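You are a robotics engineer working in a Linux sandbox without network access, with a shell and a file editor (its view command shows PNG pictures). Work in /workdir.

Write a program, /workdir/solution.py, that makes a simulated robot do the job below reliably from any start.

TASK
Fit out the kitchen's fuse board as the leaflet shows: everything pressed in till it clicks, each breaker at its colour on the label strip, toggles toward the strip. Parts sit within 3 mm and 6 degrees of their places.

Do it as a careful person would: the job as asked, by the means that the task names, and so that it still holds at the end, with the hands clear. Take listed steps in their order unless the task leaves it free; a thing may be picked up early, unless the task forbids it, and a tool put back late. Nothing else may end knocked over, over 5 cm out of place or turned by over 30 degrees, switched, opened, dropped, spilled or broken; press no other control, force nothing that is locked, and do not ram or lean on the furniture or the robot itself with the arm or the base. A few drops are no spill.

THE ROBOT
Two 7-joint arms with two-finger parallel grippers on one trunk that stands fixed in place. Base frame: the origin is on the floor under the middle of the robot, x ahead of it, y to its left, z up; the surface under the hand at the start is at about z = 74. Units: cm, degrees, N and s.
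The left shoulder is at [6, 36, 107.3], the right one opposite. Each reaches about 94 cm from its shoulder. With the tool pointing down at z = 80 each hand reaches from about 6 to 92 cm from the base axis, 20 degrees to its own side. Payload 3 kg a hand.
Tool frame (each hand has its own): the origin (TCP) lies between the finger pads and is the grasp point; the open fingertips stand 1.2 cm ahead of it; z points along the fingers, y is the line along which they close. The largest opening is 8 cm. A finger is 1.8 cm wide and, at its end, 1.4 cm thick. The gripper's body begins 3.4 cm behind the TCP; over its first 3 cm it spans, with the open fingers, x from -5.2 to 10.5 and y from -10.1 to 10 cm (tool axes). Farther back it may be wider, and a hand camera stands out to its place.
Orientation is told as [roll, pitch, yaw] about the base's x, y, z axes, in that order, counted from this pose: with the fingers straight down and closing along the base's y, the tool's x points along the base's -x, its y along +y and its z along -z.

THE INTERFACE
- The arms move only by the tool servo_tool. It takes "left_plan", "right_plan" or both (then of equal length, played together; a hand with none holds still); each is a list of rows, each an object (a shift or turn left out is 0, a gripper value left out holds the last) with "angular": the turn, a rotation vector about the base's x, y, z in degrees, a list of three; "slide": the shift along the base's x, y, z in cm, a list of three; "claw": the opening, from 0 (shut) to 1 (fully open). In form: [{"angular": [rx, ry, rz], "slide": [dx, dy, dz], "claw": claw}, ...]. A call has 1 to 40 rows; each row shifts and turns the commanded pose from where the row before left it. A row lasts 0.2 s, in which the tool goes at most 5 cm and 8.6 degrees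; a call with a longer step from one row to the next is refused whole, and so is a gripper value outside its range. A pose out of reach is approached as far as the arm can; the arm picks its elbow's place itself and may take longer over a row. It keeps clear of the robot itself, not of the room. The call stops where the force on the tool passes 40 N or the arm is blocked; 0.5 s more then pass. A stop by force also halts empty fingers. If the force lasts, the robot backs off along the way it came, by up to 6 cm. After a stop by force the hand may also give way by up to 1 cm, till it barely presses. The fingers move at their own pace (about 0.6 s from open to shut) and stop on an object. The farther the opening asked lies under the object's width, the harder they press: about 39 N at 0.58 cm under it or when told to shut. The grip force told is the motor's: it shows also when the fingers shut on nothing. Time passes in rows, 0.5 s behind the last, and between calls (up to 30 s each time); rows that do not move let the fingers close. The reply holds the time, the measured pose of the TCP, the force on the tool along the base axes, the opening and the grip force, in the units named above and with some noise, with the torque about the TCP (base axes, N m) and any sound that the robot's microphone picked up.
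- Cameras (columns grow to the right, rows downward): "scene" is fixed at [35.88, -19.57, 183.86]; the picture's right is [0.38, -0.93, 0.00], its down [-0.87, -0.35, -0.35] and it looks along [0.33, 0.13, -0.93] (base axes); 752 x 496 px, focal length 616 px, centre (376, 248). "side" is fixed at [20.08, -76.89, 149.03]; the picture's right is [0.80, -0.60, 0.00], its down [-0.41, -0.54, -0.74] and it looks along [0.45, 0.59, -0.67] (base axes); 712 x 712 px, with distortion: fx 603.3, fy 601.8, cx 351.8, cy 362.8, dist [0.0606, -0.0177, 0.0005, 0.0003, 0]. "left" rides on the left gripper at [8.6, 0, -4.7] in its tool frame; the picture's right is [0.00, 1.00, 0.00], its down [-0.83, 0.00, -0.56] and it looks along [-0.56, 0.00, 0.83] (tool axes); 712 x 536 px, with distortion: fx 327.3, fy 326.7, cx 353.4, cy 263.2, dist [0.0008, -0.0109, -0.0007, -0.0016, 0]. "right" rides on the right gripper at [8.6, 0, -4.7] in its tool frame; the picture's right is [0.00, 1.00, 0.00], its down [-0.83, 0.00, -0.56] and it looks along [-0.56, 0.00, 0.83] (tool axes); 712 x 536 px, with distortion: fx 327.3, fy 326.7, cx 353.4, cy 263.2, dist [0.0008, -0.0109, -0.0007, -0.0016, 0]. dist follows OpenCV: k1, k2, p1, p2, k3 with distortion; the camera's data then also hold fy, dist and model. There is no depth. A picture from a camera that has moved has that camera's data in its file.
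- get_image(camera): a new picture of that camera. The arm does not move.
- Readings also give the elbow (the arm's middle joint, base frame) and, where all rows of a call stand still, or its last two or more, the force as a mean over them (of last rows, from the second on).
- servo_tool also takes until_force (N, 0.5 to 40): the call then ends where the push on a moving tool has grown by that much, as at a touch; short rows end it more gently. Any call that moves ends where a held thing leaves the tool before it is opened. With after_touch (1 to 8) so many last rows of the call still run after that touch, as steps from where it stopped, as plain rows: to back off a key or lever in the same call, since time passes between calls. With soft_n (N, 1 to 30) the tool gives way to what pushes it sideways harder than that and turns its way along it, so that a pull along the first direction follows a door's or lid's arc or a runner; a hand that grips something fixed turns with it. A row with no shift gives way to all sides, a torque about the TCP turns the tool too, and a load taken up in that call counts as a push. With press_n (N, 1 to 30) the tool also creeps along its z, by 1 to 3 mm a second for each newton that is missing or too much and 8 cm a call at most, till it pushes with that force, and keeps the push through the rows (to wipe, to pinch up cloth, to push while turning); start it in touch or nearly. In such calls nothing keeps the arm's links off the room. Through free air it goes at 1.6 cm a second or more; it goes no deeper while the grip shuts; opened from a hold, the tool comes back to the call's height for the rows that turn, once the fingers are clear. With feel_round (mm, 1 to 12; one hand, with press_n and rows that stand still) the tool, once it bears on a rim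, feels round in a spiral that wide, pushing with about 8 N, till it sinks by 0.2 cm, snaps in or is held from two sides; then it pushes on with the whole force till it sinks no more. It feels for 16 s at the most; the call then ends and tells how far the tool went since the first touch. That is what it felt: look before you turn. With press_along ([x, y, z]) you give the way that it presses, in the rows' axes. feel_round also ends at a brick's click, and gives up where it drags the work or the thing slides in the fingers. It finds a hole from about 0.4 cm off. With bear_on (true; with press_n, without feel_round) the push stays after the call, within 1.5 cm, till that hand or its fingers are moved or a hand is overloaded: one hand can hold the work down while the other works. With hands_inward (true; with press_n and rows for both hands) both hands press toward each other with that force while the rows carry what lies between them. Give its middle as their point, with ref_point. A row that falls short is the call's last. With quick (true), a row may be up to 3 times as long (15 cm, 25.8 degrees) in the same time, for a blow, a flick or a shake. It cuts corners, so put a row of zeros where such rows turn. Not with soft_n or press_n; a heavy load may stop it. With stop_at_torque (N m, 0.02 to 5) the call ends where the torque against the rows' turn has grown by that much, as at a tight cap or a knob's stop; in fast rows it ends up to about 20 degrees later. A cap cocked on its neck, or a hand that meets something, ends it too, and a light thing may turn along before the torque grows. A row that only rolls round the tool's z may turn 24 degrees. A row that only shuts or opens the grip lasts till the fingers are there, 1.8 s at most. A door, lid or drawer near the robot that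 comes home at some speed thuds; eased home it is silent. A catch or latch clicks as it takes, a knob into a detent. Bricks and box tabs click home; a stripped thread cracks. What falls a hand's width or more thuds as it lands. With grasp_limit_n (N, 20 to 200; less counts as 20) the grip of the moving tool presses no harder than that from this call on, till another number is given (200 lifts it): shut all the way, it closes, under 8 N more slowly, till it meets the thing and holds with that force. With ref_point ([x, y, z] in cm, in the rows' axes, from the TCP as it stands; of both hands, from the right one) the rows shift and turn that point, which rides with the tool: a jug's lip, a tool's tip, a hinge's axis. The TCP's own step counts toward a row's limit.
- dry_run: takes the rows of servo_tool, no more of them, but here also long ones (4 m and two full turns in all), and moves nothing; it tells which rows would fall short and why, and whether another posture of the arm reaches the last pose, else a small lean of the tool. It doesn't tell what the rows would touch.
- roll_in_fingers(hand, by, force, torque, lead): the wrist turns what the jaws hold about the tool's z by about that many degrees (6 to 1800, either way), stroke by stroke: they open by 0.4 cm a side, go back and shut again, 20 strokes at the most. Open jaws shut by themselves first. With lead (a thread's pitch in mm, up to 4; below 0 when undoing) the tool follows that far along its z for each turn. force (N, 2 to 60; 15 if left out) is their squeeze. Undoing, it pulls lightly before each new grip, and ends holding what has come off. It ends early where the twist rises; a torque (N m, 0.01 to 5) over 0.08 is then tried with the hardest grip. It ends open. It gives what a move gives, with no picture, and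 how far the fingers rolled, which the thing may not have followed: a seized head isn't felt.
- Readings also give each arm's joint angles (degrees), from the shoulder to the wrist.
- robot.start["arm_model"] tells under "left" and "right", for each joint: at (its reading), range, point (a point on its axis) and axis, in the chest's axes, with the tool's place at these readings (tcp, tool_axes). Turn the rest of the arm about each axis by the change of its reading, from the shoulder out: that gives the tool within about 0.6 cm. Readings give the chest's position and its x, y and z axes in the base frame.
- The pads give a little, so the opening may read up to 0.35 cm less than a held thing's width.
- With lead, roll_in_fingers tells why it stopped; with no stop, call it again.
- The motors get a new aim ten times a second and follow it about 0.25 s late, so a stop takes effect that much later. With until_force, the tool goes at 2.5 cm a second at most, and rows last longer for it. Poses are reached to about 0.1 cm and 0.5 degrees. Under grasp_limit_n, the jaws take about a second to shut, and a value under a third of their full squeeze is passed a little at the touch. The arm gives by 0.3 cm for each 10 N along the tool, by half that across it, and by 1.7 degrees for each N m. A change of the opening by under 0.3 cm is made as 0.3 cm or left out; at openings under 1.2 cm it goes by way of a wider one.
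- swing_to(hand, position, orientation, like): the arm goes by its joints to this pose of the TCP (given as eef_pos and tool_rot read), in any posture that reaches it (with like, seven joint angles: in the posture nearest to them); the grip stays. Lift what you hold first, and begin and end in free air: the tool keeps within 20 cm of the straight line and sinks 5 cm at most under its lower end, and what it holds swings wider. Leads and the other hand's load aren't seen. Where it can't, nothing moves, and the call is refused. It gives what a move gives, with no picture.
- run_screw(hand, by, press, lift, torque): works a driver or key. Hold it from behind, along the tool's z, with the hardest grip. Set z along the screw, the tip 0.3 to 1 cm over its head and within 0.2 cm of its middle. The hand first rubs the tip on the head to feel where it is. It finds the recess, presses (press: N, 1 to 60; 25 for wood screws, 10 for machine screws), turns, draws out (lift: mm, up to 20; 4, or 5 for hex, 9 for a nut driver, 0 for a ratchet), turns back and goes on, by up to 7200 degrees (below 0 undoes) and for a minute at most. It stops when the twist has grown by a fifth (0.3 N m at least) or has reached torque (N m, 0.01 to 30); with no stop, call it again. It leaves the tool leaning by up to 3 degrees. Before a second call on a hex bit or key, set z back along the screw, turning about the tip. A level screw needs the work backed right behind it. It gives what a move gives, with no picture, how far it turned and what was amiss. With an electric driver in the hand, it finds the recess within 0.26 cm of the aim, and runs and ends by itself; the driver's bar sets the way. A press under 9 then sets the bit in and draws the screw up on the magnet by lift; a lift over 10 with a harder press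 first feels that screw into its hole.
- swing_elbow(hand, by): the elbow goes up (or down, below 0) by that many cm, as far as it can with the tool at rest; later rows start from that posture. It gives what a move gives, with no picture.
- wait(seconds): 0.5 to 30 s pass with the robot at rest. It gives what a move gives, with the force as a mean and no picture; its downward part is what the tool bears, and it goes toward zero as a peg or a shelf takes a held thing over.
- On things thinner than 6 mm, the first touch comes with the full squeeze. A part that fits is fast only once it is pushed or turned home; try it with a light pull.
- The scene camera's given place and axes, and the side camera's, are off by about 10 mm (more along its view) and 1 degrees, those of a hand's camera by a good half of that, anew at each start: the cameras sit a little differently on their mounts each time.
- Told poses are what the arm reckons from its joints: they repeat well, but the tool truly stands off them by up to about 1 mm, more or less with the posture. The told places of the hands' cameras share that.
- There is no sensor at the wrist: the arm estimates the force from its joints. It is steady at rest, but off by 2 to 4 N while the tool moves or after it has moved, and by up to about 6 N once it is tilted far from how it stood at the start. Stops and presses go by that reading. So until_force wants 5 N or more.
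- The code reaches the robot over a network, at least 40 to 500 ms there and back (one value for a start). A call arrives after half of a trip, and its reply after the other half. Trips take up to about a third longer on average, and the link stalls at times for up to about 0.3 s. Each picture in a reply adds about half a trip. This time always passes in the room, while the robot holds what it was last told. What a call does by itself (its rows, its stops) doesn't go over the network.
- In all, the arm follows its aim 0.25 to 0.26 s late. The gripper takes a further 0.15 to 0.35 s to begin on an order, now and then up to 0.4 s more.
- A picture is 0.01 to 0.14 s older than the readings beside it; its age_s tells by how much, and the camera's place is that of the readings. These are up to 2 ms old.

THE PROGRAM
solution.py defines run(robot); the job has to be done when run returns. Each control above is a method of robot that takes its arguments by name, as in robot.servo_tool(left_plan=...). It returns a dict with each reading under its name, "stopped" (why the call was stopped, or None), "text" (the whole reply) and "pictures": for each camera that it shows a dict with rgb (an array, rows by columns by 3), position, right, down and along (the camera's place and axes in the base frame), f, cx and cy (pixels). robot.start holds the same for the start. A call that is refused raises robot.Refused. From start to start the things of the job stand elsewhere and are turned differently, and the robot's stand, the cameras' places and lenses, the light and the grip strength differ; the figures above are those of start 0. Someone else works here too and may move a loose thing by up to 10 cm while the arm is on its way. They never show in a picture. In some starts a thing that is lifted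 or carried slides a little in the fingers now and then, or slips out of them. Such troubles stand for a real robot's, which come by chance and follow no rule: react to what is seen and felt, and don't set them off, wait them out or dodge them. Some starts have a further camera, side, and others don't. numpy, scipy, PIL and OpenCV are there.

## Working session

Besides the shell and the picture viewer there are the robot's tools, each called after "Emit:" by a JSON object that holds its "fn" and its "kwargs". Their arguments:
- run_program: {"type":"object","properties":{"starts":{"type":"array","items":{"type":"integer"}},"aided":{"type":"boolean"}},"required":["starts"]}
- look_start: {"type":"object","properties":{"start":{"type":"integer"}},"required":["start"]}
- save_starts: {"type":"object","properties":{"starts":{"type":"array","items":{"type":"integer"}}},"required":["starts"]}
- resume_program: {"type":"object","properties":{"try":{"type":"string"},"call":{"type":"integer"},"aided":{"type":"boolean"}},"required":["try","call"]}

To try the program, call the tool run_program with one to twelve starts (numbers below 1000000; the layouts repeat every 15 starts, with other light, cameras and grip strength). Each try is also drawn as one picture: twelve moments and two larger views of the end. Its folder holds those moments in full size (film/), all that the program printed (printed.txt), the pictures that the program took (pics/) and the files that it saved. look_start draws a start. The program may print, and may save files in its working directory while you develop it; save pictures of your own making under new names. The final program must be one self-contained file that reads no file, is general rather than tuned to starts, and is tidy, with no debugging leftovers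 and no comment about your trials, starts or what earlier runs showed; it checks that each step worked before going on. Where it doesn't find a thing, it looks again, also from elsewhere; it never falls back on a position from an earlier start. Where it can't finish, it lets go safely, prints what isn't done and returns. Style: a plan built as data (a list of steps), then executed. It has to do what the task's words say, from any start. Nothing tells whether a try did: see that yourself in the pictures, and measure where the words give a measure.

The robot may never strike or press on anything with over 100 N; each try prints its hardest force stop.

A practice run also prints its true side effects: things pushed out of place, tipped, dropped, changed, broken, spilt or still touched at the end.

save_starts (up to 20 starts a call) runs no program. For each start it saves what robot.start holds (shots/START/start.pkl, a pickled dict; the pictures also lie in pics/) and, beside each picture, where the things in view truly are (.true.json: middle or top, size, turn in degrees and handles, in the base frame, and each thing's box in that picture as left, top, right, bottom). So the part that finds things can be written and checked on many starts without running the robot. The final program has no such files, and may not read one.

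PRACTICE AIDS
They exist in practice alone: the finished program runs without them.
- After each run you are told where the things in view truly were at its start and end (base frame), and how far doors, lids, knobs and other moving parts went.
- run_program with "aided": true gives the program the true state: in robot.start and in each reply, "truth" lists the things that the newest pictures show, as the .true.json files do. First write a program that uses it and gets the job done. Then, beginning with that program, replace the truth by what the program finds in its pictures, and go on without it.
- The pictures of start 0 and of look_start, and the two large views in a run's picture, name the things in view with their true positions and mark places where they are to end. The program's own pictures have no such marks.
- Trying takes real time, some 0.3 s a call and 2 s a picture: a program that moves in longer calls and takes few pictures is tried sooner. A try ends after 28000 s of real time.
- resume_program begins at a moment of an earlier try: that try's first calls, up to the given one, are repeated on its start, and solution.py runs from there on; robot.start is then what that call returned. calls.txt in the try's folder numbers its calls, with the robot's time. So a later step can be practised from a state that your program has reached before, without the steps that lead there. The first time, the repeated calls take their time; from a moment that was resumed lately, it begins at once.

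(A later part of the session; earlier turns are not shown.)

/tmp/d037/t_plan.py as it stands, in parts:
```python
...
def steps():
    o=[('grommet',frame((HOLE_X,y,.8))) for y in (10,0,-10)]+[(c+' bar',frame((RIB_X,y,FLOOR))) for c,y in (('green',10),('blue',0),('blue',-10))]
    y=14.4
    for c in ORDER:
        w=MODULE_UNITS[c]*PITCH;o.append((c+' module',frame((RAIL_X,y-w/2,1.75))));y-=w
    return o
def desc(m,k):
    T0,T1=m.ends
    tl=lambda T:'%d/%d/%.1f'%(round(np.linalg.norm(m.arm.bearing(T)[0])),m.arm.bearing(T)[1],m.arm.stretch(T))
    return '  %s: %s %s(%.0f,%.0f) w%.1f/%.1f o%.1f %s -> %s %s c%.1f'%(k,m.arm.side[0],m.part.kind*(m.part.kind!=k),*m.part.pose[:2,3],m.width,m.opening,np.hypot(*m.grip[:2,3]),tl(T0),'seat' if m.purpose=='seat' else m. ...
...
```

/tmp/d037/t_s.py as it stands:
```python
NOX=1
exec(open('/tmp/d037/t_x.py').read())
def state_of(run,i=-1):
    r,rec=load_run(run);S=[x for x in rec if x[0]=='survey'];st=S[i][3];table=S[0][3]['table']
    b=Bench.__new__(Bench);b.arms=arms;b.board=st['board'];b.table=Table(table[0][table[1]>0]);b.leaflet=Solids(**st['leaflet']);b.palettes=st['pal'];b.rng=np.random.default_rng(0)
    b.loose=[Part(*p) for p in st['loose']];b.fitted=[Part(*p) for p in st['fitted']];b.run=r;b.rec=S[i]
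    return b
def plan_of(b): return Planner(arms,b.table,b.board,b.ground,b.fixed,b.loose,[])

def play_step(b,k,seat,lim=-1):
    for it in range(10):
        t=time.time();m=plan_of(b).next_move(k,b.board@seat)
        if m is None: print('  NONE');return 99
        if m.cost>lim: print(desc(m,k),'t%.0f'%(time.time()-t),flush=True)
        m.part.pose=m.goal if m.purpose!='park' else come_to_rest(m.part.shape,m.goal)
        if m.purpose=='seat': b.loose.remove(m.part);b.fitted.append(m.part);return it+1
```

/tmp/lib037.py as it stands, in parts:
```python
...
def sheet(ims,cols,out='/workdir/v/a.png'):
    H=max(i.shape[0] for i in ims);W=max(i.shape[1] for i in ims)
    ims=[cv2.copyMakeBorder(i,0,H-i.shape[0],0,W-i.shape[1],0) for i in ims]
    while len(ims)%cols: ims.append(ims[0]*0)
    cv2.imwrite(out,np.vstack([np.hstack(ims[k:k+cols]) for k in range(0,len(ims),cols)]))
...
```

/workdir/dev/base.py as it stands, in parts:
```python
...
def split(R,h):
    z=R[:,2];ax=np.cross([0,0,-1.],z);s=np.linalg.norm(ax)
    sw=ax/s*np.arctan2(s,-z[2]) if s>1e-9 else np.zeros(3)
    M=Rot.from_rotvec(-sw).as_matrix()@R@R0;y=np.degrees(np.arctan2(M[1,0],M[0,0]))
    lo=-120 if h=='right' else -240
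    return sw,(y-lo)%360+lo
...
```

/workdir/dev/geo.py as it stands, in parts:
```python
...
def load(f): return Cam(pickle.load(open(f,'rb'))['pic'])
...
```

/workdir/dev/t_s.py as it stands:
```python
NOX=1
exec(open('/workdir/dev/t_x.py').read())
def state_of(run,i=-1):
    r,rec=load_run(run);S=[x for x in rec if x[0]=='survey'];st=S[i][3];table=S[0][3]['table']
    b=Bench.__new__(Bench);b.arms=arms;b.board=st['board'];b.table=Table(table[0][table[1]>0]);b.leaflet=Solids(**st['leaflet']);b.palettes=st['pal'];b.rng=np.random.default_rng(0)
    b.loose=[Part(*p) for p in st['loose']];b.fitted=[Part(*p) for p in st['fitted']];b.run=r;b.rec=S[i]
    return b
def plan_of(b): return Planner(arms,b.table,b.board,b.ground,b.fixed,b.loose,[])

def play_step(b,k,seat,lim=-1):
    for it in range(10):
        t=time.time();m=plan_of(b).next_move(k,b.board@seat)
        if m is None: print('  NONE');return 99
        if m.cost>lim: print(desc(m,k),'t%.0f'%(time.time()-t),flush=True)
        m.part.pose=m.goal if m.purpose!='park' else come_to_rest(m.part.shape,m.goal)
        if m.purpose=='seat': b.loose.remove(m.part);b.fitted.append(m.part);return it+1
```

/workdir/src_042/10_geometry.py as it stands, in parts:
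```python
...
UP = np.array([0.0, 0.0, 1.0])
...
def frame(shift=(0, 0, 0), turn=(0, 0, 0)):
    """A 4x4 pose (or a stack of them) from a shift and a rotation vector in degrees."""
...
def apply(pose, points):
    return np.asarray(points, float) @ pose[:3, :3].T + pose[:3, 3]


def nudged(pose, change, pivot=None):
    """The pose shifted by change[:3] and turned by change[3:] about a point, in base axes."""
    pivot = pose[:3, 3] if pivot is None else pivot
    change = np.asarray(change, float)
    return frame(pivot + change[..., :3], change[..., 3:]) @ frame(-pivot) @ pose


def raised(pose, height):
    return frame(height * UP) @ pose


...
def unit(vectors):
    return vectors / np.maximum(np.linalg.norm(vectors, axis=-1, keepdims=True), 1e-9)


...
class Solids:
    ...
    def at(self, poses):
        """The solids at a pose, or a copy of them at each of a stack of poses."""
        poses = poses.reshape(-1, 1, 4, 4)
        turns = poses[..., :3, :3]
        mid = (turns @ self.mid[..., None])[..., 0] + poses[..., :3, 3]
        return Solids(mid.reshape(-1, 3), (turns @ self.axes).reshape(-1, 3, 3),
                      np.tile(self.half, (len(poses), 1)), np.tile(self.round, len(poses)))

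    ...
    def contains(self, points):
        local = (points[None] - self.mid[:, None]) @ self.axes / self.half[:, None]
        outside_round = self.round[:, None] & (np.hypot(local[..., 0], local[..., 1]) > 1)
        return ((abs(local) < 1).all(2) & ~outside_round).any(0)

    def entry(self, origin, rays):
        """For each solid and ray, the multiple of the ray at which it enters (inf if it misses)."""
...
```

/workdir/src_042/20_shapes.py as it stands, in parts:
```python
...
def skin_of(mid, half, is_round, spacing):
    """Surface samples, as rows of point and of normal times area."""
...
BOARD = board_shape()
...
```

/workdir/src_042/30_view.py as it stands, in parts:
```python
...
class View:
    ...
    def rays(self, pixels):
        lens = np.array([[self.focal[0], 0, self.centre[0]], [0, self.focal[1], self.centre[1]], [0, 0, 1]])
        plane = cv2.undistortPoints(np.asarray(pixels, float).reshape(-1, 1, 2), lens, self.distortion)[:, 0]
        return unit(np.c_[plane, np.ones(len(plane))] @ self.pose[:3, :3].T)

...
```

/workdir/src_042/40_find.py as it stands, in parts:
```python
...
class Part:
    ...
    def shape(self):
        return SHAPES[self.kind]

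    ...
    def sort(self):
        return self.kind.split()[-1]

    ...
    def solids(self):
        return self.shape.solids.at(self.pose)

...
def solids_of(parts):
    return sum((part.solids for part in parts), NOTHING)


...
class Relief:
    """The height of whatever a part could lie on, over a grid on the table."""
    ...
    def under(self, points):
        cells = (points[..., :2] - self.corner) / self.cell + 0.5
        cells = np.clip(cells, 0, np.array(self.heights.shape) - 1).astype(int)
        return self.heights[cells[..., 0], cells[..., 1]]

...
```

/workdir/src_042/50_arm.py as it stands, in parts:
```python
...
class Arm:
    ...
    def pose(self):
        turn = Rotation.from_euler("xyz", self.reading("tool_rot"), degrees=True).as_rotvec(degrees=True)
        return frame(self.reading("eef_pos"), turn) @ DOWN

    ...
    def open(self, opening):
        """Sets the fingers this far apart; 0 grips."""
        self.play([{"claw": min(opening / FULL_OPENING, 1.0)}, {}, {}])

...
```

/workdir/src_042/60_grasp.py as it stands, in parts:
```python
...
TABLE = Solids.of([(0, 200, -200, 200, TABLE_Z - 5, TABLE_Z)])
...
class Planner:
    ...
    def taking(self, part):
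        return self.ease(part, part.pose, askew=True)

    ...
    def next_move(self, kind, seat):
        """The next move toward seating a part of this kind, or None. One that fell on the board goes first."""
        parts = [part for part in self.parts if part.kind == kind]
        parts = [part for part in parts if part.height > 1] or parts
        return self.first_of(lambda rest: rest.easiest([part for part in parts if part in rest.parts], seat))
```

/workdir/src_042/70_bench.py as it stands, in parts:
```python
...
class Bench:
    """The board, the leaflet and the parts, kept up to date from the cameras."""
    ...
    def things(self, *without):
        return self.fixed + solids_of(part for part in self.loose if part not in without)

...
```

```bash
cd /workdir; cat dev/t_x.py dev/t_plan.py dev/mkresume.py src/90_debug.py; cat /tmp/L
```

```text
NOMAIN=1
exec(open('/workdir/dev/t_plan.py').read())
def why(pl,p,N=8):
    g=GRIPS[p.kind];T=g.at(p.pose,True);print(p.kind,p.centre,yaw_of(p.pose))
    for a in arms:
        st=a.stretch(T);tw=a.bearing(T)[2]
        ok=np.isfinite(g.costs)&np.isfinite(a.strain(T))&(abs(T[...,2,1])<.7)
        if not ok.any(): continue
        idx=np.argwhere(ok);h=hand_at(T[ok],g.openings[ok],np.broadcast_to(g.widths,ok.shape)[ok]);h=h.grown(np.tile(0.2*(FINGER_SIDES==0),ok.sum())[:,None]);fa=a.forearm(T[ok])
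        G=lambda o:np.c_[h.gaps(o,3).reshape(ok.sum(),-1),fa.gaps(o,3)]
        gr,fx,al=G(pl.ground),G(pl.fixed),G(solids_of(q for q in pl.parts if q is not p))
        good=np.flatnonzero(gr.min(1)>=.08);print(a.side,ok.sum(),len(good))
        for k in good[np.argsort(-(np.minimum(fx.min(1),.5)+.1*np.minimum(al.min(1),.5))[good])][:N]:
            i,j=idx[k];print('  ',i,'w%.2f tilt %.0f st %.1f twist %.0f'%(g.widths[j],tilt_of(T[i,j]),st[i,j],tw[i,j]),g.tools[0,j,:3,3].round(1),'fixed %.1f (box %d) loose %.1f (box %d)'%(fx[k].min(),fx[k].argmin(),al[k].min(),al[k].argmin()))
if 'NOX' not in globals():
    parts=[Part(k,p) for k,p in F[44][0]];pl=planner(44,parts,[])
    why(pl,[q for q in parts if q.kind=='green bar'][0])
    for q in parts:
        if q.kind=='blue bar': print(q.centre,pl.taking(q).min(),pl.taking(q,*parts).min())
exec(open('/workdir/dev/lib.py').read())
F=pickle.load(open('/workdir/dev/found.pk','rb'));C=pickle.load(open('/workdir/dev/cal.pk','rb'))
st=load_run('016_start44')[1][0][3];F[44]=(st['loose'],{**st['leaflet'],'half':st['leaflet']['half']-.5},st['table']);C[44]=(st['board'],)
class Rb: start=pickle.load(open('/workdir/shots/0/start.pkl','rb'))
arms=[Arm(Rb,'right'),Arm(Rb,'left')]
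ORDER='red black purple blue orange green white black purple purple orange green white'.split()
def steps():
    o=[('grommet',frame((HOLE_X,y,.8))) for y in (10,0,-10)]+[(c+' bar',frame((RIB_X,y,FLOOR))) for c,y in (('green',10),('blue',0),('blue',-10))]
    y=14.4
    for c in ORDER:
        w=MODULE_UNITS[c]*PITCH;o.append((c+' module',frame((RAIL_X,y-w/2,1.75))));y-=w
    return o
def desc(m,k):
    T0,T1=m.ends
    tl=lambda T:'%d/%d/%.1f'%(round(np.linalg.norm(m.arm.bearing(T)[0])),m.arm.bearing(T)[1],m.arm.stretch(T))
    return '  %s: %s %s(%.0f,%.0f) w%.1f/%.1f o%.1f %s -> %s %s c%.1f'%(k,m.arm.side[0],m.part.kind*(m.part.kind!=k),*m.part.pose[:2,3],m.width,m.opening,np.hypot(*m.grip[:2,3]),tl(T0),'seat' if m.purpose=='seat' else m.purpose+'%s up%.0f'%(m.goal[:2,3].round(),np.degrees(np.arccos(min(1,m.goal[2,2])))),tl(T1),m.cost)
def planner(s,parts,fitted):
    P,leaf,table=F[s];bs=BOARD.solids.at(C[s][0])
    return Planner(arms,Table(table[0][table[1]>0]),C[s][0],TABLE+bs[:1],bs[1:]+Solids(**leaf).grown(np.array((.25,1.05,.25)))+solids_of(fitted),parts,[])
def solve_step(s,parts,fitted,k,seat,out,lim):
    for it in range(10):
        m=planner(s,parts,fitted).next_move(k,seat)
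        if m is None: out.append('  NONE '+k);parts.remove(next(p for p in parts if p.kind==k));return 99
        if m.cost>lim or m.part.kind!=k or m.opening>m.width+1.7: out.append(desc(m,k))
        m.part.pose=m.goal if m.purpose!='park' else come_to_rest(m.part.shape,m.goal)
        if m.purpose=='seat': parts.remove(m.part);fitted.append(m.part);return it+1
    return 98
if __name__=='__main__' and 'NOMAIN' not in globals():
  for s in map(int,sys.argv[1:]):
    t=time.time();parts=[Part(k,p@HALF_TURN if abs(yaw_of(p))>90 else p) for k,p in F[s][0]];fitted=[];out=[]
    n=sum(solve_step(s,parts,fitted,k,C[s][0]@seat,out,21) for k,seat in steps())
    print(s,'moves',n,'t %.1f'%(time.time()-t));print('\n'.join(out),flush=True)
"""usage: mkresume.py <run> <survey index> : dev build that goes on from a survey with the recorded state"""
import sys,pickle,base64,subprocess,re,glob
run,idx=sys.argv[1],int(sys.argv[2]);r=glob.glob('/workdir/runs/%s'%run)[0]
S=[x for x in pickle.load(open(r+'/rec.pk','rb')) if x[0]=='survey']
st=dict(S[idx][3]);t=S[0][3]['table'];st['table']=t[0][t[1]>0];st['kinds']=S[idx][2];st['all']=S[0][2]
st['loose']=S[idx-1][3]['loose'] if len(sys.argv)>3 else st['loose']
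st['mounts']=re.search(r"\{.*\}",next(l for l in open(r+'/log.txt') if l.startswith('board')))[0]
st['arm_model']=pickle.load(open('/workdir/shots/0/start.pkl','rb'))['arm_model']
subprocess.run('./build.sh',cwd='/workdir')
open('/workdir/solution.py','a').write('''
import base64
ST=pickle.loads(base64.b64decode(%r))
def _run(robot):
    robot.start={'arm_model':ST['arm_model'],**robot.start}
    b=Bench(robot);b.board=ST['board'];b.table=Table(ST['table']);b.leaflet=Solids(**ST['leaflet']);b.palettes=ST['pal'];b.mounts=eval(ST['mounts'],{'array':np.array})
    b.fitted=[Part(*p) for p in ST['fitted']];b.loose=[p for p in (Part(*p) for p in ST['loose']) if p.standing]
    plan=make_plan([(k.split()[0],y) for k,y in zip(ST['all'][6:],(12.6,9,6.3,4.5,2.7,.9,-.9,-3.6,-6.3,-8.1,-9.9,-11.7,-13.5))])[len(b.fitted):]
    b.survey([s.kind for s in plan]);Fitter(b).carry_out(plan[0],[s.kind for s in plan]);print('step done');b.make_room_for(None)
'''%base64.b64encode(pickle.dumps(st)))

# ---- development logging only (not part of the final program)
import pickle, time, traceback
LOG=open('log.txt','w');REC=[];NPIC=[0];CALL=[0]
np.set_printoptions(precision=2,suppress=True,linewidth=250)
def log(*a): print(*a,file=LOG,flush=True)
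def P6(T): return '%s/%s'%(T[:3,3].round(2),np.degrees(Rotation.from_matrix(T[:3,:3]).as_rotvec()).round(1))
def wrap(cls,name,after,before=None):
    f=getattr(cls,name)
    def g(*a,**k):
        t=time.time();b=before(*a,**k) if before else None
        try: r=f(*a,**k)
        except Trouble as e:
            log('  !%s: %s'%(name,e));raise
        after(r,b,time.time()-t,*a,**k);return r
    setattr(cls,name,g)
class Spy:
    def __init__(s,robot): s.r=robot;s.start=robot.start;s.Refused=robot.Refused;s.pics=[]
    def servo_tool(s,**k):
        CALL[0]+=1;o=s.r.servo_tool(**k);h='left' if 'left_plan' in k else 'right'
        ex=[l for l in o['text'].split('\n') if not l.startswith(('t:','left_','right_','chest','left j','right j','truth'))]
        log('    c%d %s n%d %s'%(CALL[0],h[0],len(k[h+'_plan']),''.join('%s=%s '%(a[:5],b) for a,b in k.items() if a in('until_force','press_n','feel_round'))),o[h+'_eef_pos'],o[h+'_tool_rot'],'F',o[h+'_ft_force'],'op',o[h+'_opening'],o[h+'_finger_force'],'t',o['t'],[e[:90] for e in ex] or '')
        return o
    def dry_run(s,**k):
        CALL[0]+=1;o=s.r.dry_run(**k)
        if 'fall short' in o['text']: log('    dry',o['text'][:260])
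        return o
    def get_image(s,camera):
        CALL[0]+=1;o=s.r.get_image(camera=camera);s.truth=o.get('truth');return o
    def swing_elbow(s,**k):
        CALL[0]+=1;o=s.r.swing_elbow(**k);log('    c%d elbow'%CALL[0],k['hand'],o[k['hand']+'_joint angles'],o['stopped']);return o
    def swing_to(s,**k):
        CALL[0]+=1;o=s.r.swing_to(**k);log('    c%d swing'%CALL[0],k['hand'],o[k['hand']+'_joint angles'],o['stopped']);return o
    def __getattr__(s,n): return getattr(s.r,n)
def slim(v): return dict(call=v.call,camera=v.camera,pic=v.pic,own=vars(v.own),pose=v.pose,truth=v.truth)
_vi=View.__init__
def vi(s,camera,picture,own=NOTHING):
    _vi(s,camera,picture,own);s.call=CALL[0];s.pic={k:x for k,x in picture.items() if k!='rgb'};s.truth=getattr(SPY[0],'truth',None)
View.__init__=vi
def state(b): return dict(board=b.board,leaflet=vars(b.leaflet),table=(b.table.grid,b.table.margin(b.table.grid)+.01) if not any(r[0]=='survey' for r in REC) else None,pal=b.palettes,loose=[(p.kind,p.pose.copy()) for p in b.loose],fitted=[(p.kind,p.pose) for p in b.fitted])
LAST=[None];SPY=[None]
wrap(Bench,'look',lambda r,b,t,*a:LAST.__setitem__(0,r))
wrap(Bench,'find_board',lambda r,b,t,s:log('board',P6(s.board),s.mounts,'t%.0f'%t))
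def fp(r,b,t,s,views,kinds,untouched):
    REC.append(('survey',[slim(v) for v in views],kinds,state(s)))
    log('parts t%.0f missing'%t,r,' '.join('%s(%.1f,%.1f,%.0f q%.2f%s)'%(p.kind.split()[0][:3]+p.kind[-3],*p.centre[:2],yaw_of(p.pose),p.quality,'' if p.standing else ' z%.1f up%s'%(p.centre[2],p.pose[2,:3].round(2))) for p in s.loose))
wrap(Bench,'find_parts',fp)
CU=[None];wrap(Bench,'close_ups',lambda r,b,t,*a:CU.__setitem__(0,r))
def ins(r,b,t,s,g,ev=()):
    REC.append(('inspect',[slim(v) for v in CU[0]],g.kind,g.pose,r and r.pose,state(s)))
    c=(r or g).centre;T=[x for v in CU[0] for x in v.truth or [] if np.linalg.norm(x['centre']-c)<3]
    log('  INSPECT',g.kind,g.centre,'q%.2f'%g.quality,len(CU[0]),'->',r and '%s up%s q%.2f'%(r.centre,r.pose[2,:3],r.quality),[(x['name'],x['centre'],x.get('tilt')) for x in T[:1]])
wrap(Bench,'inspect',ins)
wrap(Fitter,'drag',lambda *a:None)
def ch(m,b,t,s,step):
    f=lambda T:'tilt%.0f head%.0f st%.1f'%(np.linalg.norm(m.arm.bearing(T)[0]),m.arm.bearing(T)[1],m.arm.stretch(T))
    log('MOVE c%d for %s %s: %s %s %s w%.1f/%.1f %s -> %s %s cost %.1f t%.1f'%(CALL[0],step.kind,step.place,m.arm.side,m.part.kind,m.part.centre,m.width,m.opening,f(m.part.pose@m.approach),'SEAT' if m.purpose=='seat' else m.purpose+str(m.goal[:2,3])+' up%.0f'%np.degrees(np.arccos(min(1,m.goal[2,2]))),f(m.goal@m.grip),m.cost,t))
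wrap(Fitter,'choose',ch)
_cp=Bench.check_place
def cp(s,arm,part):
    p0=part.pose.copy();st=state(s)
    r=_cp(s,arm,part)
    REC.append(('place',slim(LAST[0]),part.kind,p0,part.pose.copy(),st));log('  place',P6(np.linalg.inv(p0)@part.pose),'share %.2f'%SH[-1],r);return r
Bench.check_place=cp
SH=[0];_fo=fit_outline
def fit_outline(*a,**k):
    r=_fo(*a,**k);SH.append(r[1]);del SH[:-60];return r
def hb(s,arm,view,part,grip): SH.clear();REC.append(['hold',slim(view),part.kind,arm.pose,grip,None,state(s)])
def ha(r,b,t,s,arm,view,part,grip):
    REC[-1][5]=r;log('  hold',P6(grip@np.linalg.inv(r)),'share %.2f of %d'%(max(SH),len(SH)))
wrap(Bench,'check_hold',ha,hb)
def cs(r,b,t,s,view,seat,bl): REC.append(('seat',view.call,seat,r));log('  seat',(r-seat)[:3,3],turn_between(seat,r),'share %.2f'%SH[-1])
wrap(Bench,'check_seat',cs)
CUR=[None]
wrap(Fitter,'press_home',lambda *a:None,lambda s,m:CUR.__setitem__(0,m))
wrap(Fitter,'take',lambda *a:None);wrap(Fitter,'reach',lambda *a:None);wrap(Fitter,'set_down',lambda *a:None)
def off(a): 
    m=CUR[0];T=a.pose@np.linalg.inv(m.grip);return P6(np.linalg.inv(m.goal)@T)
wrap(Arm,'press',lambda r,b,t,a,*x,**k:log('  PRESS',CUR[0].part.kind,'touch',b,'end',off(a),'click',a.clicked),lambda a,*x,**k:off(a))
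wrap(Arm,'feel',lambda r,b,t,a,*x,**k:log('  FEEL',CUR[0].part.kind,'touch',b,'end',off(a)),lambda a,*x,**k:off(a))
_run=run
def run(robot):
    SPY[0]=Spy(robot);t=time.time()
    try: _run(SPY[0])
    except Exception: log(traceback.format_exc());print(traceback.format_exc()[-600:])
    finally: pickle.dump(REC,open('rec.pk','wb'));print('real %.0f s, %d calls, %d MB'%(time.time()-t,CALL[0],__import__('resource').getrusage(0).ru_maxrss/1024))
029_start105 034_start106 034_start107 034_start108 034_start1204 034_start110 037_start111 037_start112 028_start98 037_start114 037_start115 037_start116 029_start102 029_start103 029_start104
```

```bash
cd /workdir; export OMP_NUM_THREADS=1; cat > dev/t_tray.py <<'E'
"""usage: t_tray.py make <seeds> <file> | plan <file> [ids]: resting poses of parts dropped over the tray, and the first move"""
exec(open('/workdir/dev/t_s.py').read())
RUNS=open('/tmp/L').read().split();_S={}
def base(run,n):
    if run not in _S: _S[run]=state_of(run,0)
    b0=_S[run];b=Bench.__new__(Bench);b.__dict__.update(b0.__dict__);b.loose=[Part(p.kind,p.pose.copy()) for p in b0.loose];b.fitted=[];S=steps()
    for k,seat in S[:n+1]:
        p=min((p for p in b.loose if p.kind==k),key=lambda p:np.linalg.norm(p.centre-b.board[:3,3]))
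        if len(b.fitted)<n: b.loose.remove(p);p.pose=b.board@seat;b.fitted.append(p)
    b.loose=[q for q in b.loose if q is p or q.kind!=k]
    return b,p,S[n]
def dense(shape):
    s=np.concatenate([skin_of(*x,0.22) for x in zip(shape.solids.mid,shape.solids.half,shape.solids.round)])
    return np.r_[s[~shape.solids.contains(s[:,0]+.05*unit(s[:,1])),0],shape.creases[:,0]]
def make(seed):
    rng=np.random.default_rng(seed);run=RUNS[rng.integers(len(RUNS))];n=int(rng.integers(19));b,p,(k,seat)=base(run,n)
    rel=Relief(b.table.grid,b.ground+b.things(p));H=dense(p.shape);c0=p.shape.centre
    def lay(T):
        P=H@T[:,:3,:3].transpose(0,2,1)+T[:,None,:3,3];return raised(T,(rel.under(P)-P[...,2]).max(1,keepdims=True))
    cen=lambda T:T[...,:3,:3]@c0+T[...,:3,3]
    while True:
        g=(b.board@seat)[:3,3];c=g+(p.centre-g)*rng.uniform(0,1)+rng.normal(size=3)*3.5;l=apply(np.linalg.inv(b.board),c)
        if abs(l[0])<13 and abs(l[1])<19: break
    T=frame(c,(0,0,0))@frame(turn=rng.normal(size=3)*rng.choice([15,50,120]))@frame(turn=(0,0,rng.uniform(0,360)));T=lay((frame(c-cen(T))@T)[None])[0]
    mu=rng.uniform(.05,.35);fails=0
    for it in range(300):
        ch=rng.normal(size=(40,6))*(.15,.15,0,4,4,3)*rng.choice([.4,1,2],(40,1));U=lay(nudged(T,ch,cen(T)));d=cen(U)-cen(T)
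        gain=-d[:,2]-mu*np.hypot(d[:,0],d[:,1])*.5
        if gain.max()>.004: T=U[gain.argmax()];fails=0
        else: fails+=1
        if fails>8: break
    return run,n,T
if sys.argv[1]=='make':
    pickle.dump({s:make(s) for s in eval(sys.argv[2])},open(sys.argv[3],'wb'))
if sys.argv[1]=='plan':
    D=pickle.load(open(sys.argv[2],'rb'))
    for s in (eval(sys.argv[3]) if len(sys.argv)>3 else D):
        if s not in D: continue
        run,n,T=D[s];b,p,(k,seat)=base(run,n);p.pose=T;t=time.time();pl=plan_of(b);tk=pl.taking(p).min();m=None
        if tk>25 or len(sys.argv)>3: m=pl.next_move(k,b.board@seat)
        print(s,run,n,k,apply(np.linalg.inv(b.board),p.centre).round(1),'up',T[2,:3].round(2),'take %.1f'%tk,'OK' if tk<=25 and not m else 'NONE' if m is None else desc(m,k),'t%.0f'%(time.time()-t),flush=True)
E
(time python3 dev/t_tray.py make 'range(0,150)' /tmp/tr0.pk) 2>&1 | grep real & (python3 dev/t_tray.py make 'range(150,300)' /tmp/tr1.pk); wait
```

```text
real	4m49.698s
```

```bash
cd /workdir; export OMP_NUM_THREADS=1; (timeout 560 python3 dev/t_tray.py plan /tmp/tr0.pk > /tmp/p0.txt 2>&1) & (timeout 560 python3 dev/t_tray.py plan /tmp/tr1.pk >/tmp/p1.txt 2>&1); wait; cat /tmp/p0.txt /tmp/p1.txt | wc -l; cat /tmp/p0.txt /tmp/p1.txt | grep -v ' OK '
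```

```text
300
11 034_start107 2 grommet [12.9 16.9  1.2] up [ 0.79 -0.14  0.59] take inf   grommet: l black module(61,6) w4.5/6.1 o0.3 0/-76/54.1 -> park[75. 30.] up0 0/-60/61.4 c0.6 t4
14 034_start107 15 purple module [ -0.9 -12.9   4. ] up [ 0.03 -0.86 -0.51] take inf NONE t8
21 034_start1204 14 purple module [-0.7 -9.4  4.5] up [ 0.24  0.77 -0.59] take inf NONE t5
23 029_start105 13 black module [-16.5   5.1   1.8] up [-0.  1. -0.] take inf   black module: l (55,-12) w0.0/0.0 o3.1 15/0/59.3 -> drag[ 54. -14.] up90 15/0/60.6 c57.0 t3
29 029_start104 0 grommet [  2.1 -14.6   2.4] up [-0.01 -0.    1.  ] take inf   grommet: r (77,-32) w0.0/0.0 o0.0 0/75/62.9 -> drag[ 79. -30.] up1 0/74/64.8 c43.7 t10
32 029_start103 3 green bar [ 7.1 -6.7  2.3] up [ 1.   -0.   -0.01] take inf   green bar: r (82,-15) w0.0/0.0 o2.1 15/59/67.9 -> drag[ 80. -13.] up90 15/59/66.7 c56.3 t3
39 029_start104 9 blue module [-15.   12.    1.5] up [ 0.   -0.98  0.18] take inf   blue module: r (57,-6) w0.0/0.0 o2.3 15/0/60.7 -> drag[ 55. -13.] up79 15/0/55.9 c57.6 t4
42 034_start106 14 purple module [ 6.5 13.4  3.9] up [ 0.3   0.9  -0.31] take inf NONE t4
53 037_start116 0 grommet [ 10.1 -18.7   1.2] up [-0.43  0.68  0.59] take inf   grommet: r (86,-36) w0.0/0.0 o2.8 15/150/67.4 -> drag[ 88. -43.] up54 15/150/69.5 c58.8 t8
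54 034_start1204 4 blue bar [ 1.7 12.6  3. ] up [-0.44 -0.    0.9 ] take inf   blue bar: r (76,-4) w0.0/0.0 o1.1 0/0/68.9 -> drag[75. -6.] up26 0/0/66.9 c51.3 t3
57 029_start105 12 white module [  1.8 -12.5   4.1] up [ 0.   -0.83 -0.55] take inf NONE t7
58 037_start112 5 blue bar [ 7.2 -2.8  3. ] up [-0.83 -0.06  0.56] take inf   blue bar: r (83,-21) w0.0/0.0 o2.2 15/119/69.1 -> drag[ 81. -23.] up56 15/120/67.3 c58.4 t1
63 037_start111 10 orange module [6.5 4.5 3.7] up [ 0.28 -0.92 -0.28] take inf NONE t4
65 034_start107 0 grommet [ 12.5 -11.7   1. ] up [ 0.13 -0.07  0.99] take inf NONE t3
70 037_start114 7 black module [-10.1  21.2   1.8] up [ 0. -1. -0.] take 26.7   black module: l purple module(59,12) w4.5/6.1 o0.3 0/-84/49.9 -> park[75. 29.] up0 0/-59/61.6 c0.5 t7
72 029_start104 15 purple module [ -1.3 -12.6   4.1] up [-0.25 -0.9  -0.36] take inf NONE t6
82 037_start115 18 white module [-15.  -11.8   1.5] up [-0.    0.98  0.2 ] take inf   white module: r (57,-28) w0.0/0.0 o2.4 15/0/53.7 -> drag[ 54. -24.] up78 15/0/51.8 c57.9 t4
89 029_start102 10 orange module [5.3 3.8 4.4] up [ 0.3  -0.93  0.22] take inf NONE t2
91 037_start116 5 blue bar [ 2.4 15.   2.3] up [-0.99 -0.   -0.15] take inf NONE t2
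93 029_start104 18 white module [-15.   -7.8   0.9] up [ 0. -1. -0.] take inf   white module: r (57,-25) w0.0/0.0 o2.0 0/29/47.0 -> drag[ 55. -24.] up90 0/30/45.2 c54.3 t7
94 029_start105 4 blue bar [7.4 6.4 2.5] up [-0.89  0.   -0.46] take inf NONE t2
99 029_start104 9 blue module [-7.2 21.5  0.9] up [-0. -1. -0.] take 25.4   blue module: l black module(60,2) w4.5/6.1 o0.3 0/-82/55.5 -> park[78. 30.] up0 0/-89/64.3 c0.7 t5
102 037_start111 3 green bar [ 14.4 -14.2   0.7] up [ 1.  0. -0.] take inf   green bar: r (88,-31) w0.0/0.0 o2.1 15/0/70.5 -> drag[ 87. -36.] up90 15/0/69.1 c69.8 t1
114 034_start107 13 black module [-14.    2.    3.4] up [-0.22 -0.01 -0.98] take inf   black module: r (61,-14) w0.0/0.0 o3.5 15/105/49.2 -> drag[ 59. -21.] up167 15/105/46.0 c69.1 t3
115 037_start114 13 black module [ -1.7 -10.9   4.1] up [ 0.  1. -0.] take inf   black module: r (72,-31) w0.0/0.0 o3.1 15/75/57.6 -> drag[ 72. -26.] up90 15/75/58.1 c60.8 t1
116 034_start108 3 green bar [  9.2 -13.1   3.4] up [-0.47  0.14  0.87] take inf NONE t1
122 029_start102 15 purple module [ -4.1 -10.8   3.2] up [-0. -1. -0.] take inf NONE t1
126 034_start1204 0 grommet [12.4  8.6  0.8] up [-0.01  0.    1.  ] take inf NONE t6
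127 037_start112 1 grommet [9.3 7.5 2.5] up [-0.09 -0.01  1.  ] take inf   grommet: r (84,-9) w0.0/0.0 o0.9 15/15/68.8 -> drag[ 81. -13.] up5 15/14/64.4 c46.3 t4
132 029_start102 2 grommet [ -2.3 -18.4   1.3] up [ 0.69 -0.39  0.61] take 25.1   grommet: r green module(61,-37) w4.5/6.1 o0.3 0/98/46.6 -> park[ 70. -64.] up0 0/0/60.9 c0.6 t48
135 037_start112 10 orange module [ -4.1 -10.1   3.2] up [ 0.  1. -0.] take inf   orange module: r (71,-31) w0.0/0.0 o2.2 15/90/56.6 -> drag[ 73. -29.] up90 15/90/58.5 c52.3 t3
136 029_start104 2 grommet [13.2 -1.1  0.8] up [ 0.01 -0.    1.  ] take inf   grommet: r (88,-18) w0.0/0.0 o0.2 30/0/68.5 -> drag[ 89. -16.] up1 30/0/69.7 c64.5 t5
155 034_start106 5 blue bar [3.4 4.9 2.2] up [-1.    0.   -0.01] take inf NONE t2
157 029_start105 4 blue bar [ 6.4 14.3  2.2] up [-1.   -0.   -0.01] take inf NONE t1
161 029_start104 8 purple module [-4.3  2.8  3.2] up [ 0.  1. -0.] take inf   purple module: r (73,-17) w0.0/0.0 o2.2 15/119/61.3 -> drag[ 75. -24.] up90 15/120/61.8 c56.7 t2
162 037_start112 1 grommet [9.  5.8 2.4] up [0.01 0.   1.  ] take inf   grommet: r (84,-11) w0.0/0.0 o0.4 15/0/68.7 -> drag[ 79. -13.] up1 15/0/63.8 c44.8 t8
163 037_start111 15 purple module [ -0.2 -10.2   5.1] up [-0.64 -0.57 -0.51] take inf NONE t15
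164 028_start98 1 grommet [ -6.7 -11.8   2.8] up [ 0.27  0.08 -0.96] take inf   grommet: r (68,-29) w0.0/0.0 o0.9 0/0/54.8 -> drag[ 69. -26.] up164 0/0/55.7 c53.7 t4
167 037_start116 2 grommet [  7.9 -13.8   2.4] up [ 0. -0.  1.] take inf   grommet: r (83,-31) w0.0/0.0 o0.0 0/45/68.8 -> drag[ 81. -29.] up0 0/45/67.2 c44.0 t9
172 034_start110 3 green bar [7.2 2.8 2.2] up [-1. -0. -0.] take inf   green bar: r (83,-15) w0.0/0.0 o2.1 15/75/69.0 -> drag[ 82. -13.] up90 15/75/68.9 c56.8 t1
182 037_start116 3 green bar [13.7  0.1  0.7] up [ 1.  0. -0.] take inf NONE t3
184 034_start110 0 grommet [13.4  0.4  0.8] up [ 0.01 -0.    1.  ] take inf   grommet: r (88,-17) w0.0/0.0 o0.2 30/179/69.1 -> drag[ 89. -19.] up0 30/180/69.1 c58.6 t9
187 028_start98 4 blue bar [5.4 5.2 2.2] up [-1.  0.  0.] take inf   blue bar: r (80,-11) w0.0/0.0 o2.1 15/135/68.1 -> drag[ 78. -12.] up90 15/135/65.7 c55.4 t1
200 029_start105 12 white module [ -0.9 -12.5   4. ] up [ 0.01  0.86 -0.5 ] take inf NONE t13
203 034_start1204 14 purple module [-4.  -9.7  3.2] up [ 0. -1. -0.] take inf   purple module: r (67,-27) w0.0/0.0 o2.0 0/89/56.7 -> drag[ 70. -27.] up90 0/89/59.2 c58.6 t1
209 037_start115 5 blue bar [ 8.6 20.6  0.7] up [ 1.  0. -0.] take inf   blue bar: l (83,4) w0.0/0.0 o2.3 15/-194/71.3 -> drag[85. 12.] up90 15/-195/70.7 c93.7 t3
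214 029_start105 1 grommet [ 7.9 14.8  2.4] up [-0.   -0.01  1.  ] take inf   grommet: r (83,-2) w0.0/0.0 o0.8 30/44/67.7 -> drag[78. -4.] up1 30/45/62.9 c51.0 t5
220 037_start116 16 orange module [ -1.4 -12.3   4.1] up [ 0.25  0.89 -0.39] take inf NONE t5
222 037_start111 7 black module [-5.6  6.1  5. ] up [-0.   -0.94 -0.34] take inf   black module: r (66,-11) w0.0/0.0 o3.2 15/0/53.2 -> drag[ 68. -13.] up110 15/0/54.1 c58.2 t2
223 034_start110 16 orange module [7.  4.1 3.6] up [0.09 0.97 0.23] take inf NONE t1
226 029_start103 12 white module [-4.7 -4.8  3.2] up [-0.    1.    0.03] take inf   white module: r (67,-12) w0.0/0.0 o2.0 0/60/60.6 -> drag[ 69. -13.] up88 0/60/62.2 c57.0 t2
230 028_start98 0 grommet [12.4 -5.4  0.8] up [-0.  0.  1.] take inf NONE t7
233 034_start106 1 grommet [12.8  2.6  0.8] up [-0.    0.01  1.  ] take inf   grommet: r (88,-14) w0.0/0.0 o0.8 30/0/69.5 -> drag[ 88. -17.] up1 30/0/69.5 c61.4 t8
236 028_start98 15 purple module [ -0.8 -13.    4. ] up [-0.12  0.85 -0.51] take inf NONE t9
241 037_start111 4 blue bar [ 7.5 13.3  3.4] up [-0.05 -0.16  0.99] take inf   blue bar: r (82,-4) w0.0/0.0 o2.6 15/29/70.2 -> drag[80. -4.] up10 15/30/67.9 c136.0 t1
246 037_start115 4 blue bar [ 0.2 12.3  2.3] up [-1.  0. -0.] take inf   blue bar: r (74,-5) w0.0/0.0 o1.9 0/59/67.3 -> drag[ 74. -12.] up90 0/60/64.6 c56.1 t4
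253 028_start98 4 blue bar [10.2 20.   1.4] up [ 0.54 -0.    0.84] take inf   blue bar: l (85,3) w0.0/0.0 o0.9 30/-195/70.3 -> drag[87. 11.] up33 30/-195/69.5 c82.0 t4
254 034_start1204 8 purple module [-5.7 18.6  3.4] up [-0.56 -0.59 -0.58] take inf   purple module: r (72,0) w0.0/0.0 o4.7 15/89/61.5 -> drag[77.  0.] up126 15/90/66.0 c75.9 t1
264 034_start106 7 black module [ 7.1 -6.4  4.5] up [0.1  0.97 0.22] take inf NONE t4
268 037_start115 18 white module [-15.6  10.9   0.9] up [ 0.  1. -0.] take inf   white module: l (56,-7) w0.0/0.0 o2.0 0/-45/59.8 -> drag[54. -5.] up90 0/-45/57.3 c52.7 t11
272 034_start106 8 purple module [-4.5 -0.2  3.2] up [-0. -1.  0.] take inf   purple module: r (67,-17) w0.0/0.0 o2.0 0/59/58.3 -> drag[ 69. -21.] up90 0/60/59.6 c53.3 t4
273 034_start107 3 green bar [ 13.6 -17.8   0.7] up [ 1. -0. -0.] take inf   green bar: r (90,-35) w0.0/0.0 o2.2 30/164/67.5 -> drag[ 90. -43.] up90 30/165/67.6 c64.7 t3
276 037_start114 15 purple module [ -5.4 -10.2   5.3] up [0.54 0.83 0.14] take inf NONE t4
279 028_start98 0 grommet [12.8 -1.5  1.2] up [0.35 0.54 0.76] take inf NONE t7
280 034_start110 18 white module [  5.4 -13.3   4.5] up [-0.24  0.79 -0.56] take inf NONE t0
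291 029_start105 3 green bar [ 7.4 13.3  2.8] up [ 0.99 -0.16  0.  ] take inf   green bar: r (83,-3) w0.0/0.0 o4.0 30/30/67.1 -> drag[78. -3.] up90 30/29/62.5 c67.7 t2
292 029_start104 13 black module [6.8 5.6 4.5] up [-0.02 -0.89 -0.45] take inf NONE t7
293 034_start106 13 black module [6.8 3.3 4.7] up [-0.15  0.89 -0.44] take inf NONE t6
294 034_start106 12 white module [ -0.7 -20.9   0.9] up [-0. -1. -0.] take inf   white module: r (75,-41) w0.0/0.0 o2.0 0/59/60.5 -> drag[ 81. -45.] up90 0/60/67.1 c56.2 t9
```

```bash
cd /workdir; export OMP_NUM_THREADS=1; python3 - <<'E'
import pickle
D={**pickle.load(open('/tmp/tr0.pk','rb')),**pickle.load(open('/tmp/tr1.pk','rb'))};pickle.dump(D,open('/workdir/dev/tr.pk','wb'))
E
cat /tmp/p0.txt /tmp/p1.txt | grep -v ' OK ' | cut -d' ' -f1 | paste -sd, > /tmp/hard; cat /tmp/p0.txt /tmp/p1.txt | grep 'NONE' | cut -d' ' -f1 | paste -sd, > /tmp/none; cat /tmp/none
cat > dev/t_tv.py <<'E'
import sys
ids=eval(sys.argv[1]);sys.argv[1]='x'
exec(open('/workdir/dev/t_tray.py').read())
D=pickle.load(open('/workdir/dev/tr.pk','rb'))
def render(b,p,extra=None,az=200,el=50,W=300,span=22,c=None):
    c=p.centre if c is None else c
    d=-np.array([np.cos(np.radians(az))*np.cos(np.radians(el)),np.sin(np.radians(az))*np.cos(np.radians(el)),np.sin(np.radians(el))]);eye=c-d*60;r=unit(np.cross(d,UP));u=np.cross(r,d)
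    v,uu=np.indices((W,W));rays=(d*60+((uu/W-.5)*span)[...,None]*r-((v/W-.5)*span)[...,None]*u).reshape(-1,3)
    groups=[(TABLE,(120,160,190)),(BOARD.solids.at(b.board),(200,200,200)),(b.leaflet,(255,255,255)),(solids_of(b.fitted),(200,140,90)),(solids_of(q for q in b.loose if q is not p),(90,180,90)),(p.solids,(60,60,240))]+([(extra,(0,220,220))] if extra else [])
    depth=np.full(len(rays),np.inf);im=np.zeros((len(rays),3))
    for S,col in groups:
        for i in range(len(S)):
            s=S[[i]]
            if np.linalg.norm(s.mid[0]-c)-np.linalg.norm(s.half[0])>span: continue
            e=s.entry(eye,rays)[0];k=e<depth;depth[k]=e[k];L=((eye+rays[k]*e[k,None]-s.mid[0])@s.axes[0])/s.half[0];a=abs(L).argmax(1);n=s.axes[0].T[a]*np.sign(L[np.arange(len(L)),a])[:,None]
            im[k]=np.array(col)*(.65+.35*n@unit(np.array([-.5,.25,.8])))[:,None]*np.where(np.sort(((1-abs(L))*s.half[0]),1)[:,1]<.05,.5,1)[:,None]
    return np.ascontiguousarray(im.reshape(W,W,3).clip(0,255).astype(np.uint8))
if __name__=='__main__':
    ims=[]
    for s in ids:
        run,n,T=D[s];b,p,_=base(run,n);p.pose=T;im=render(b,p,az=150 if apply(np.linalg.inv(b.board),p.centre)[1]>0 and n<6 else 250 if n>5 else 200,el=58);cv2.putText(im,str(s),(4,18),0,.6,(0,0,0),2);ims.append(im)
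    sheet(ims,6)
E
python3 dev/t_tv.py "[$(cat /tmp/none)]"
```

```text
14,21,42,57,63,65,72,89,91,94,116,122,126,155,157,163,182,200,220,223,230,236,264,276,279,280,292,293
```

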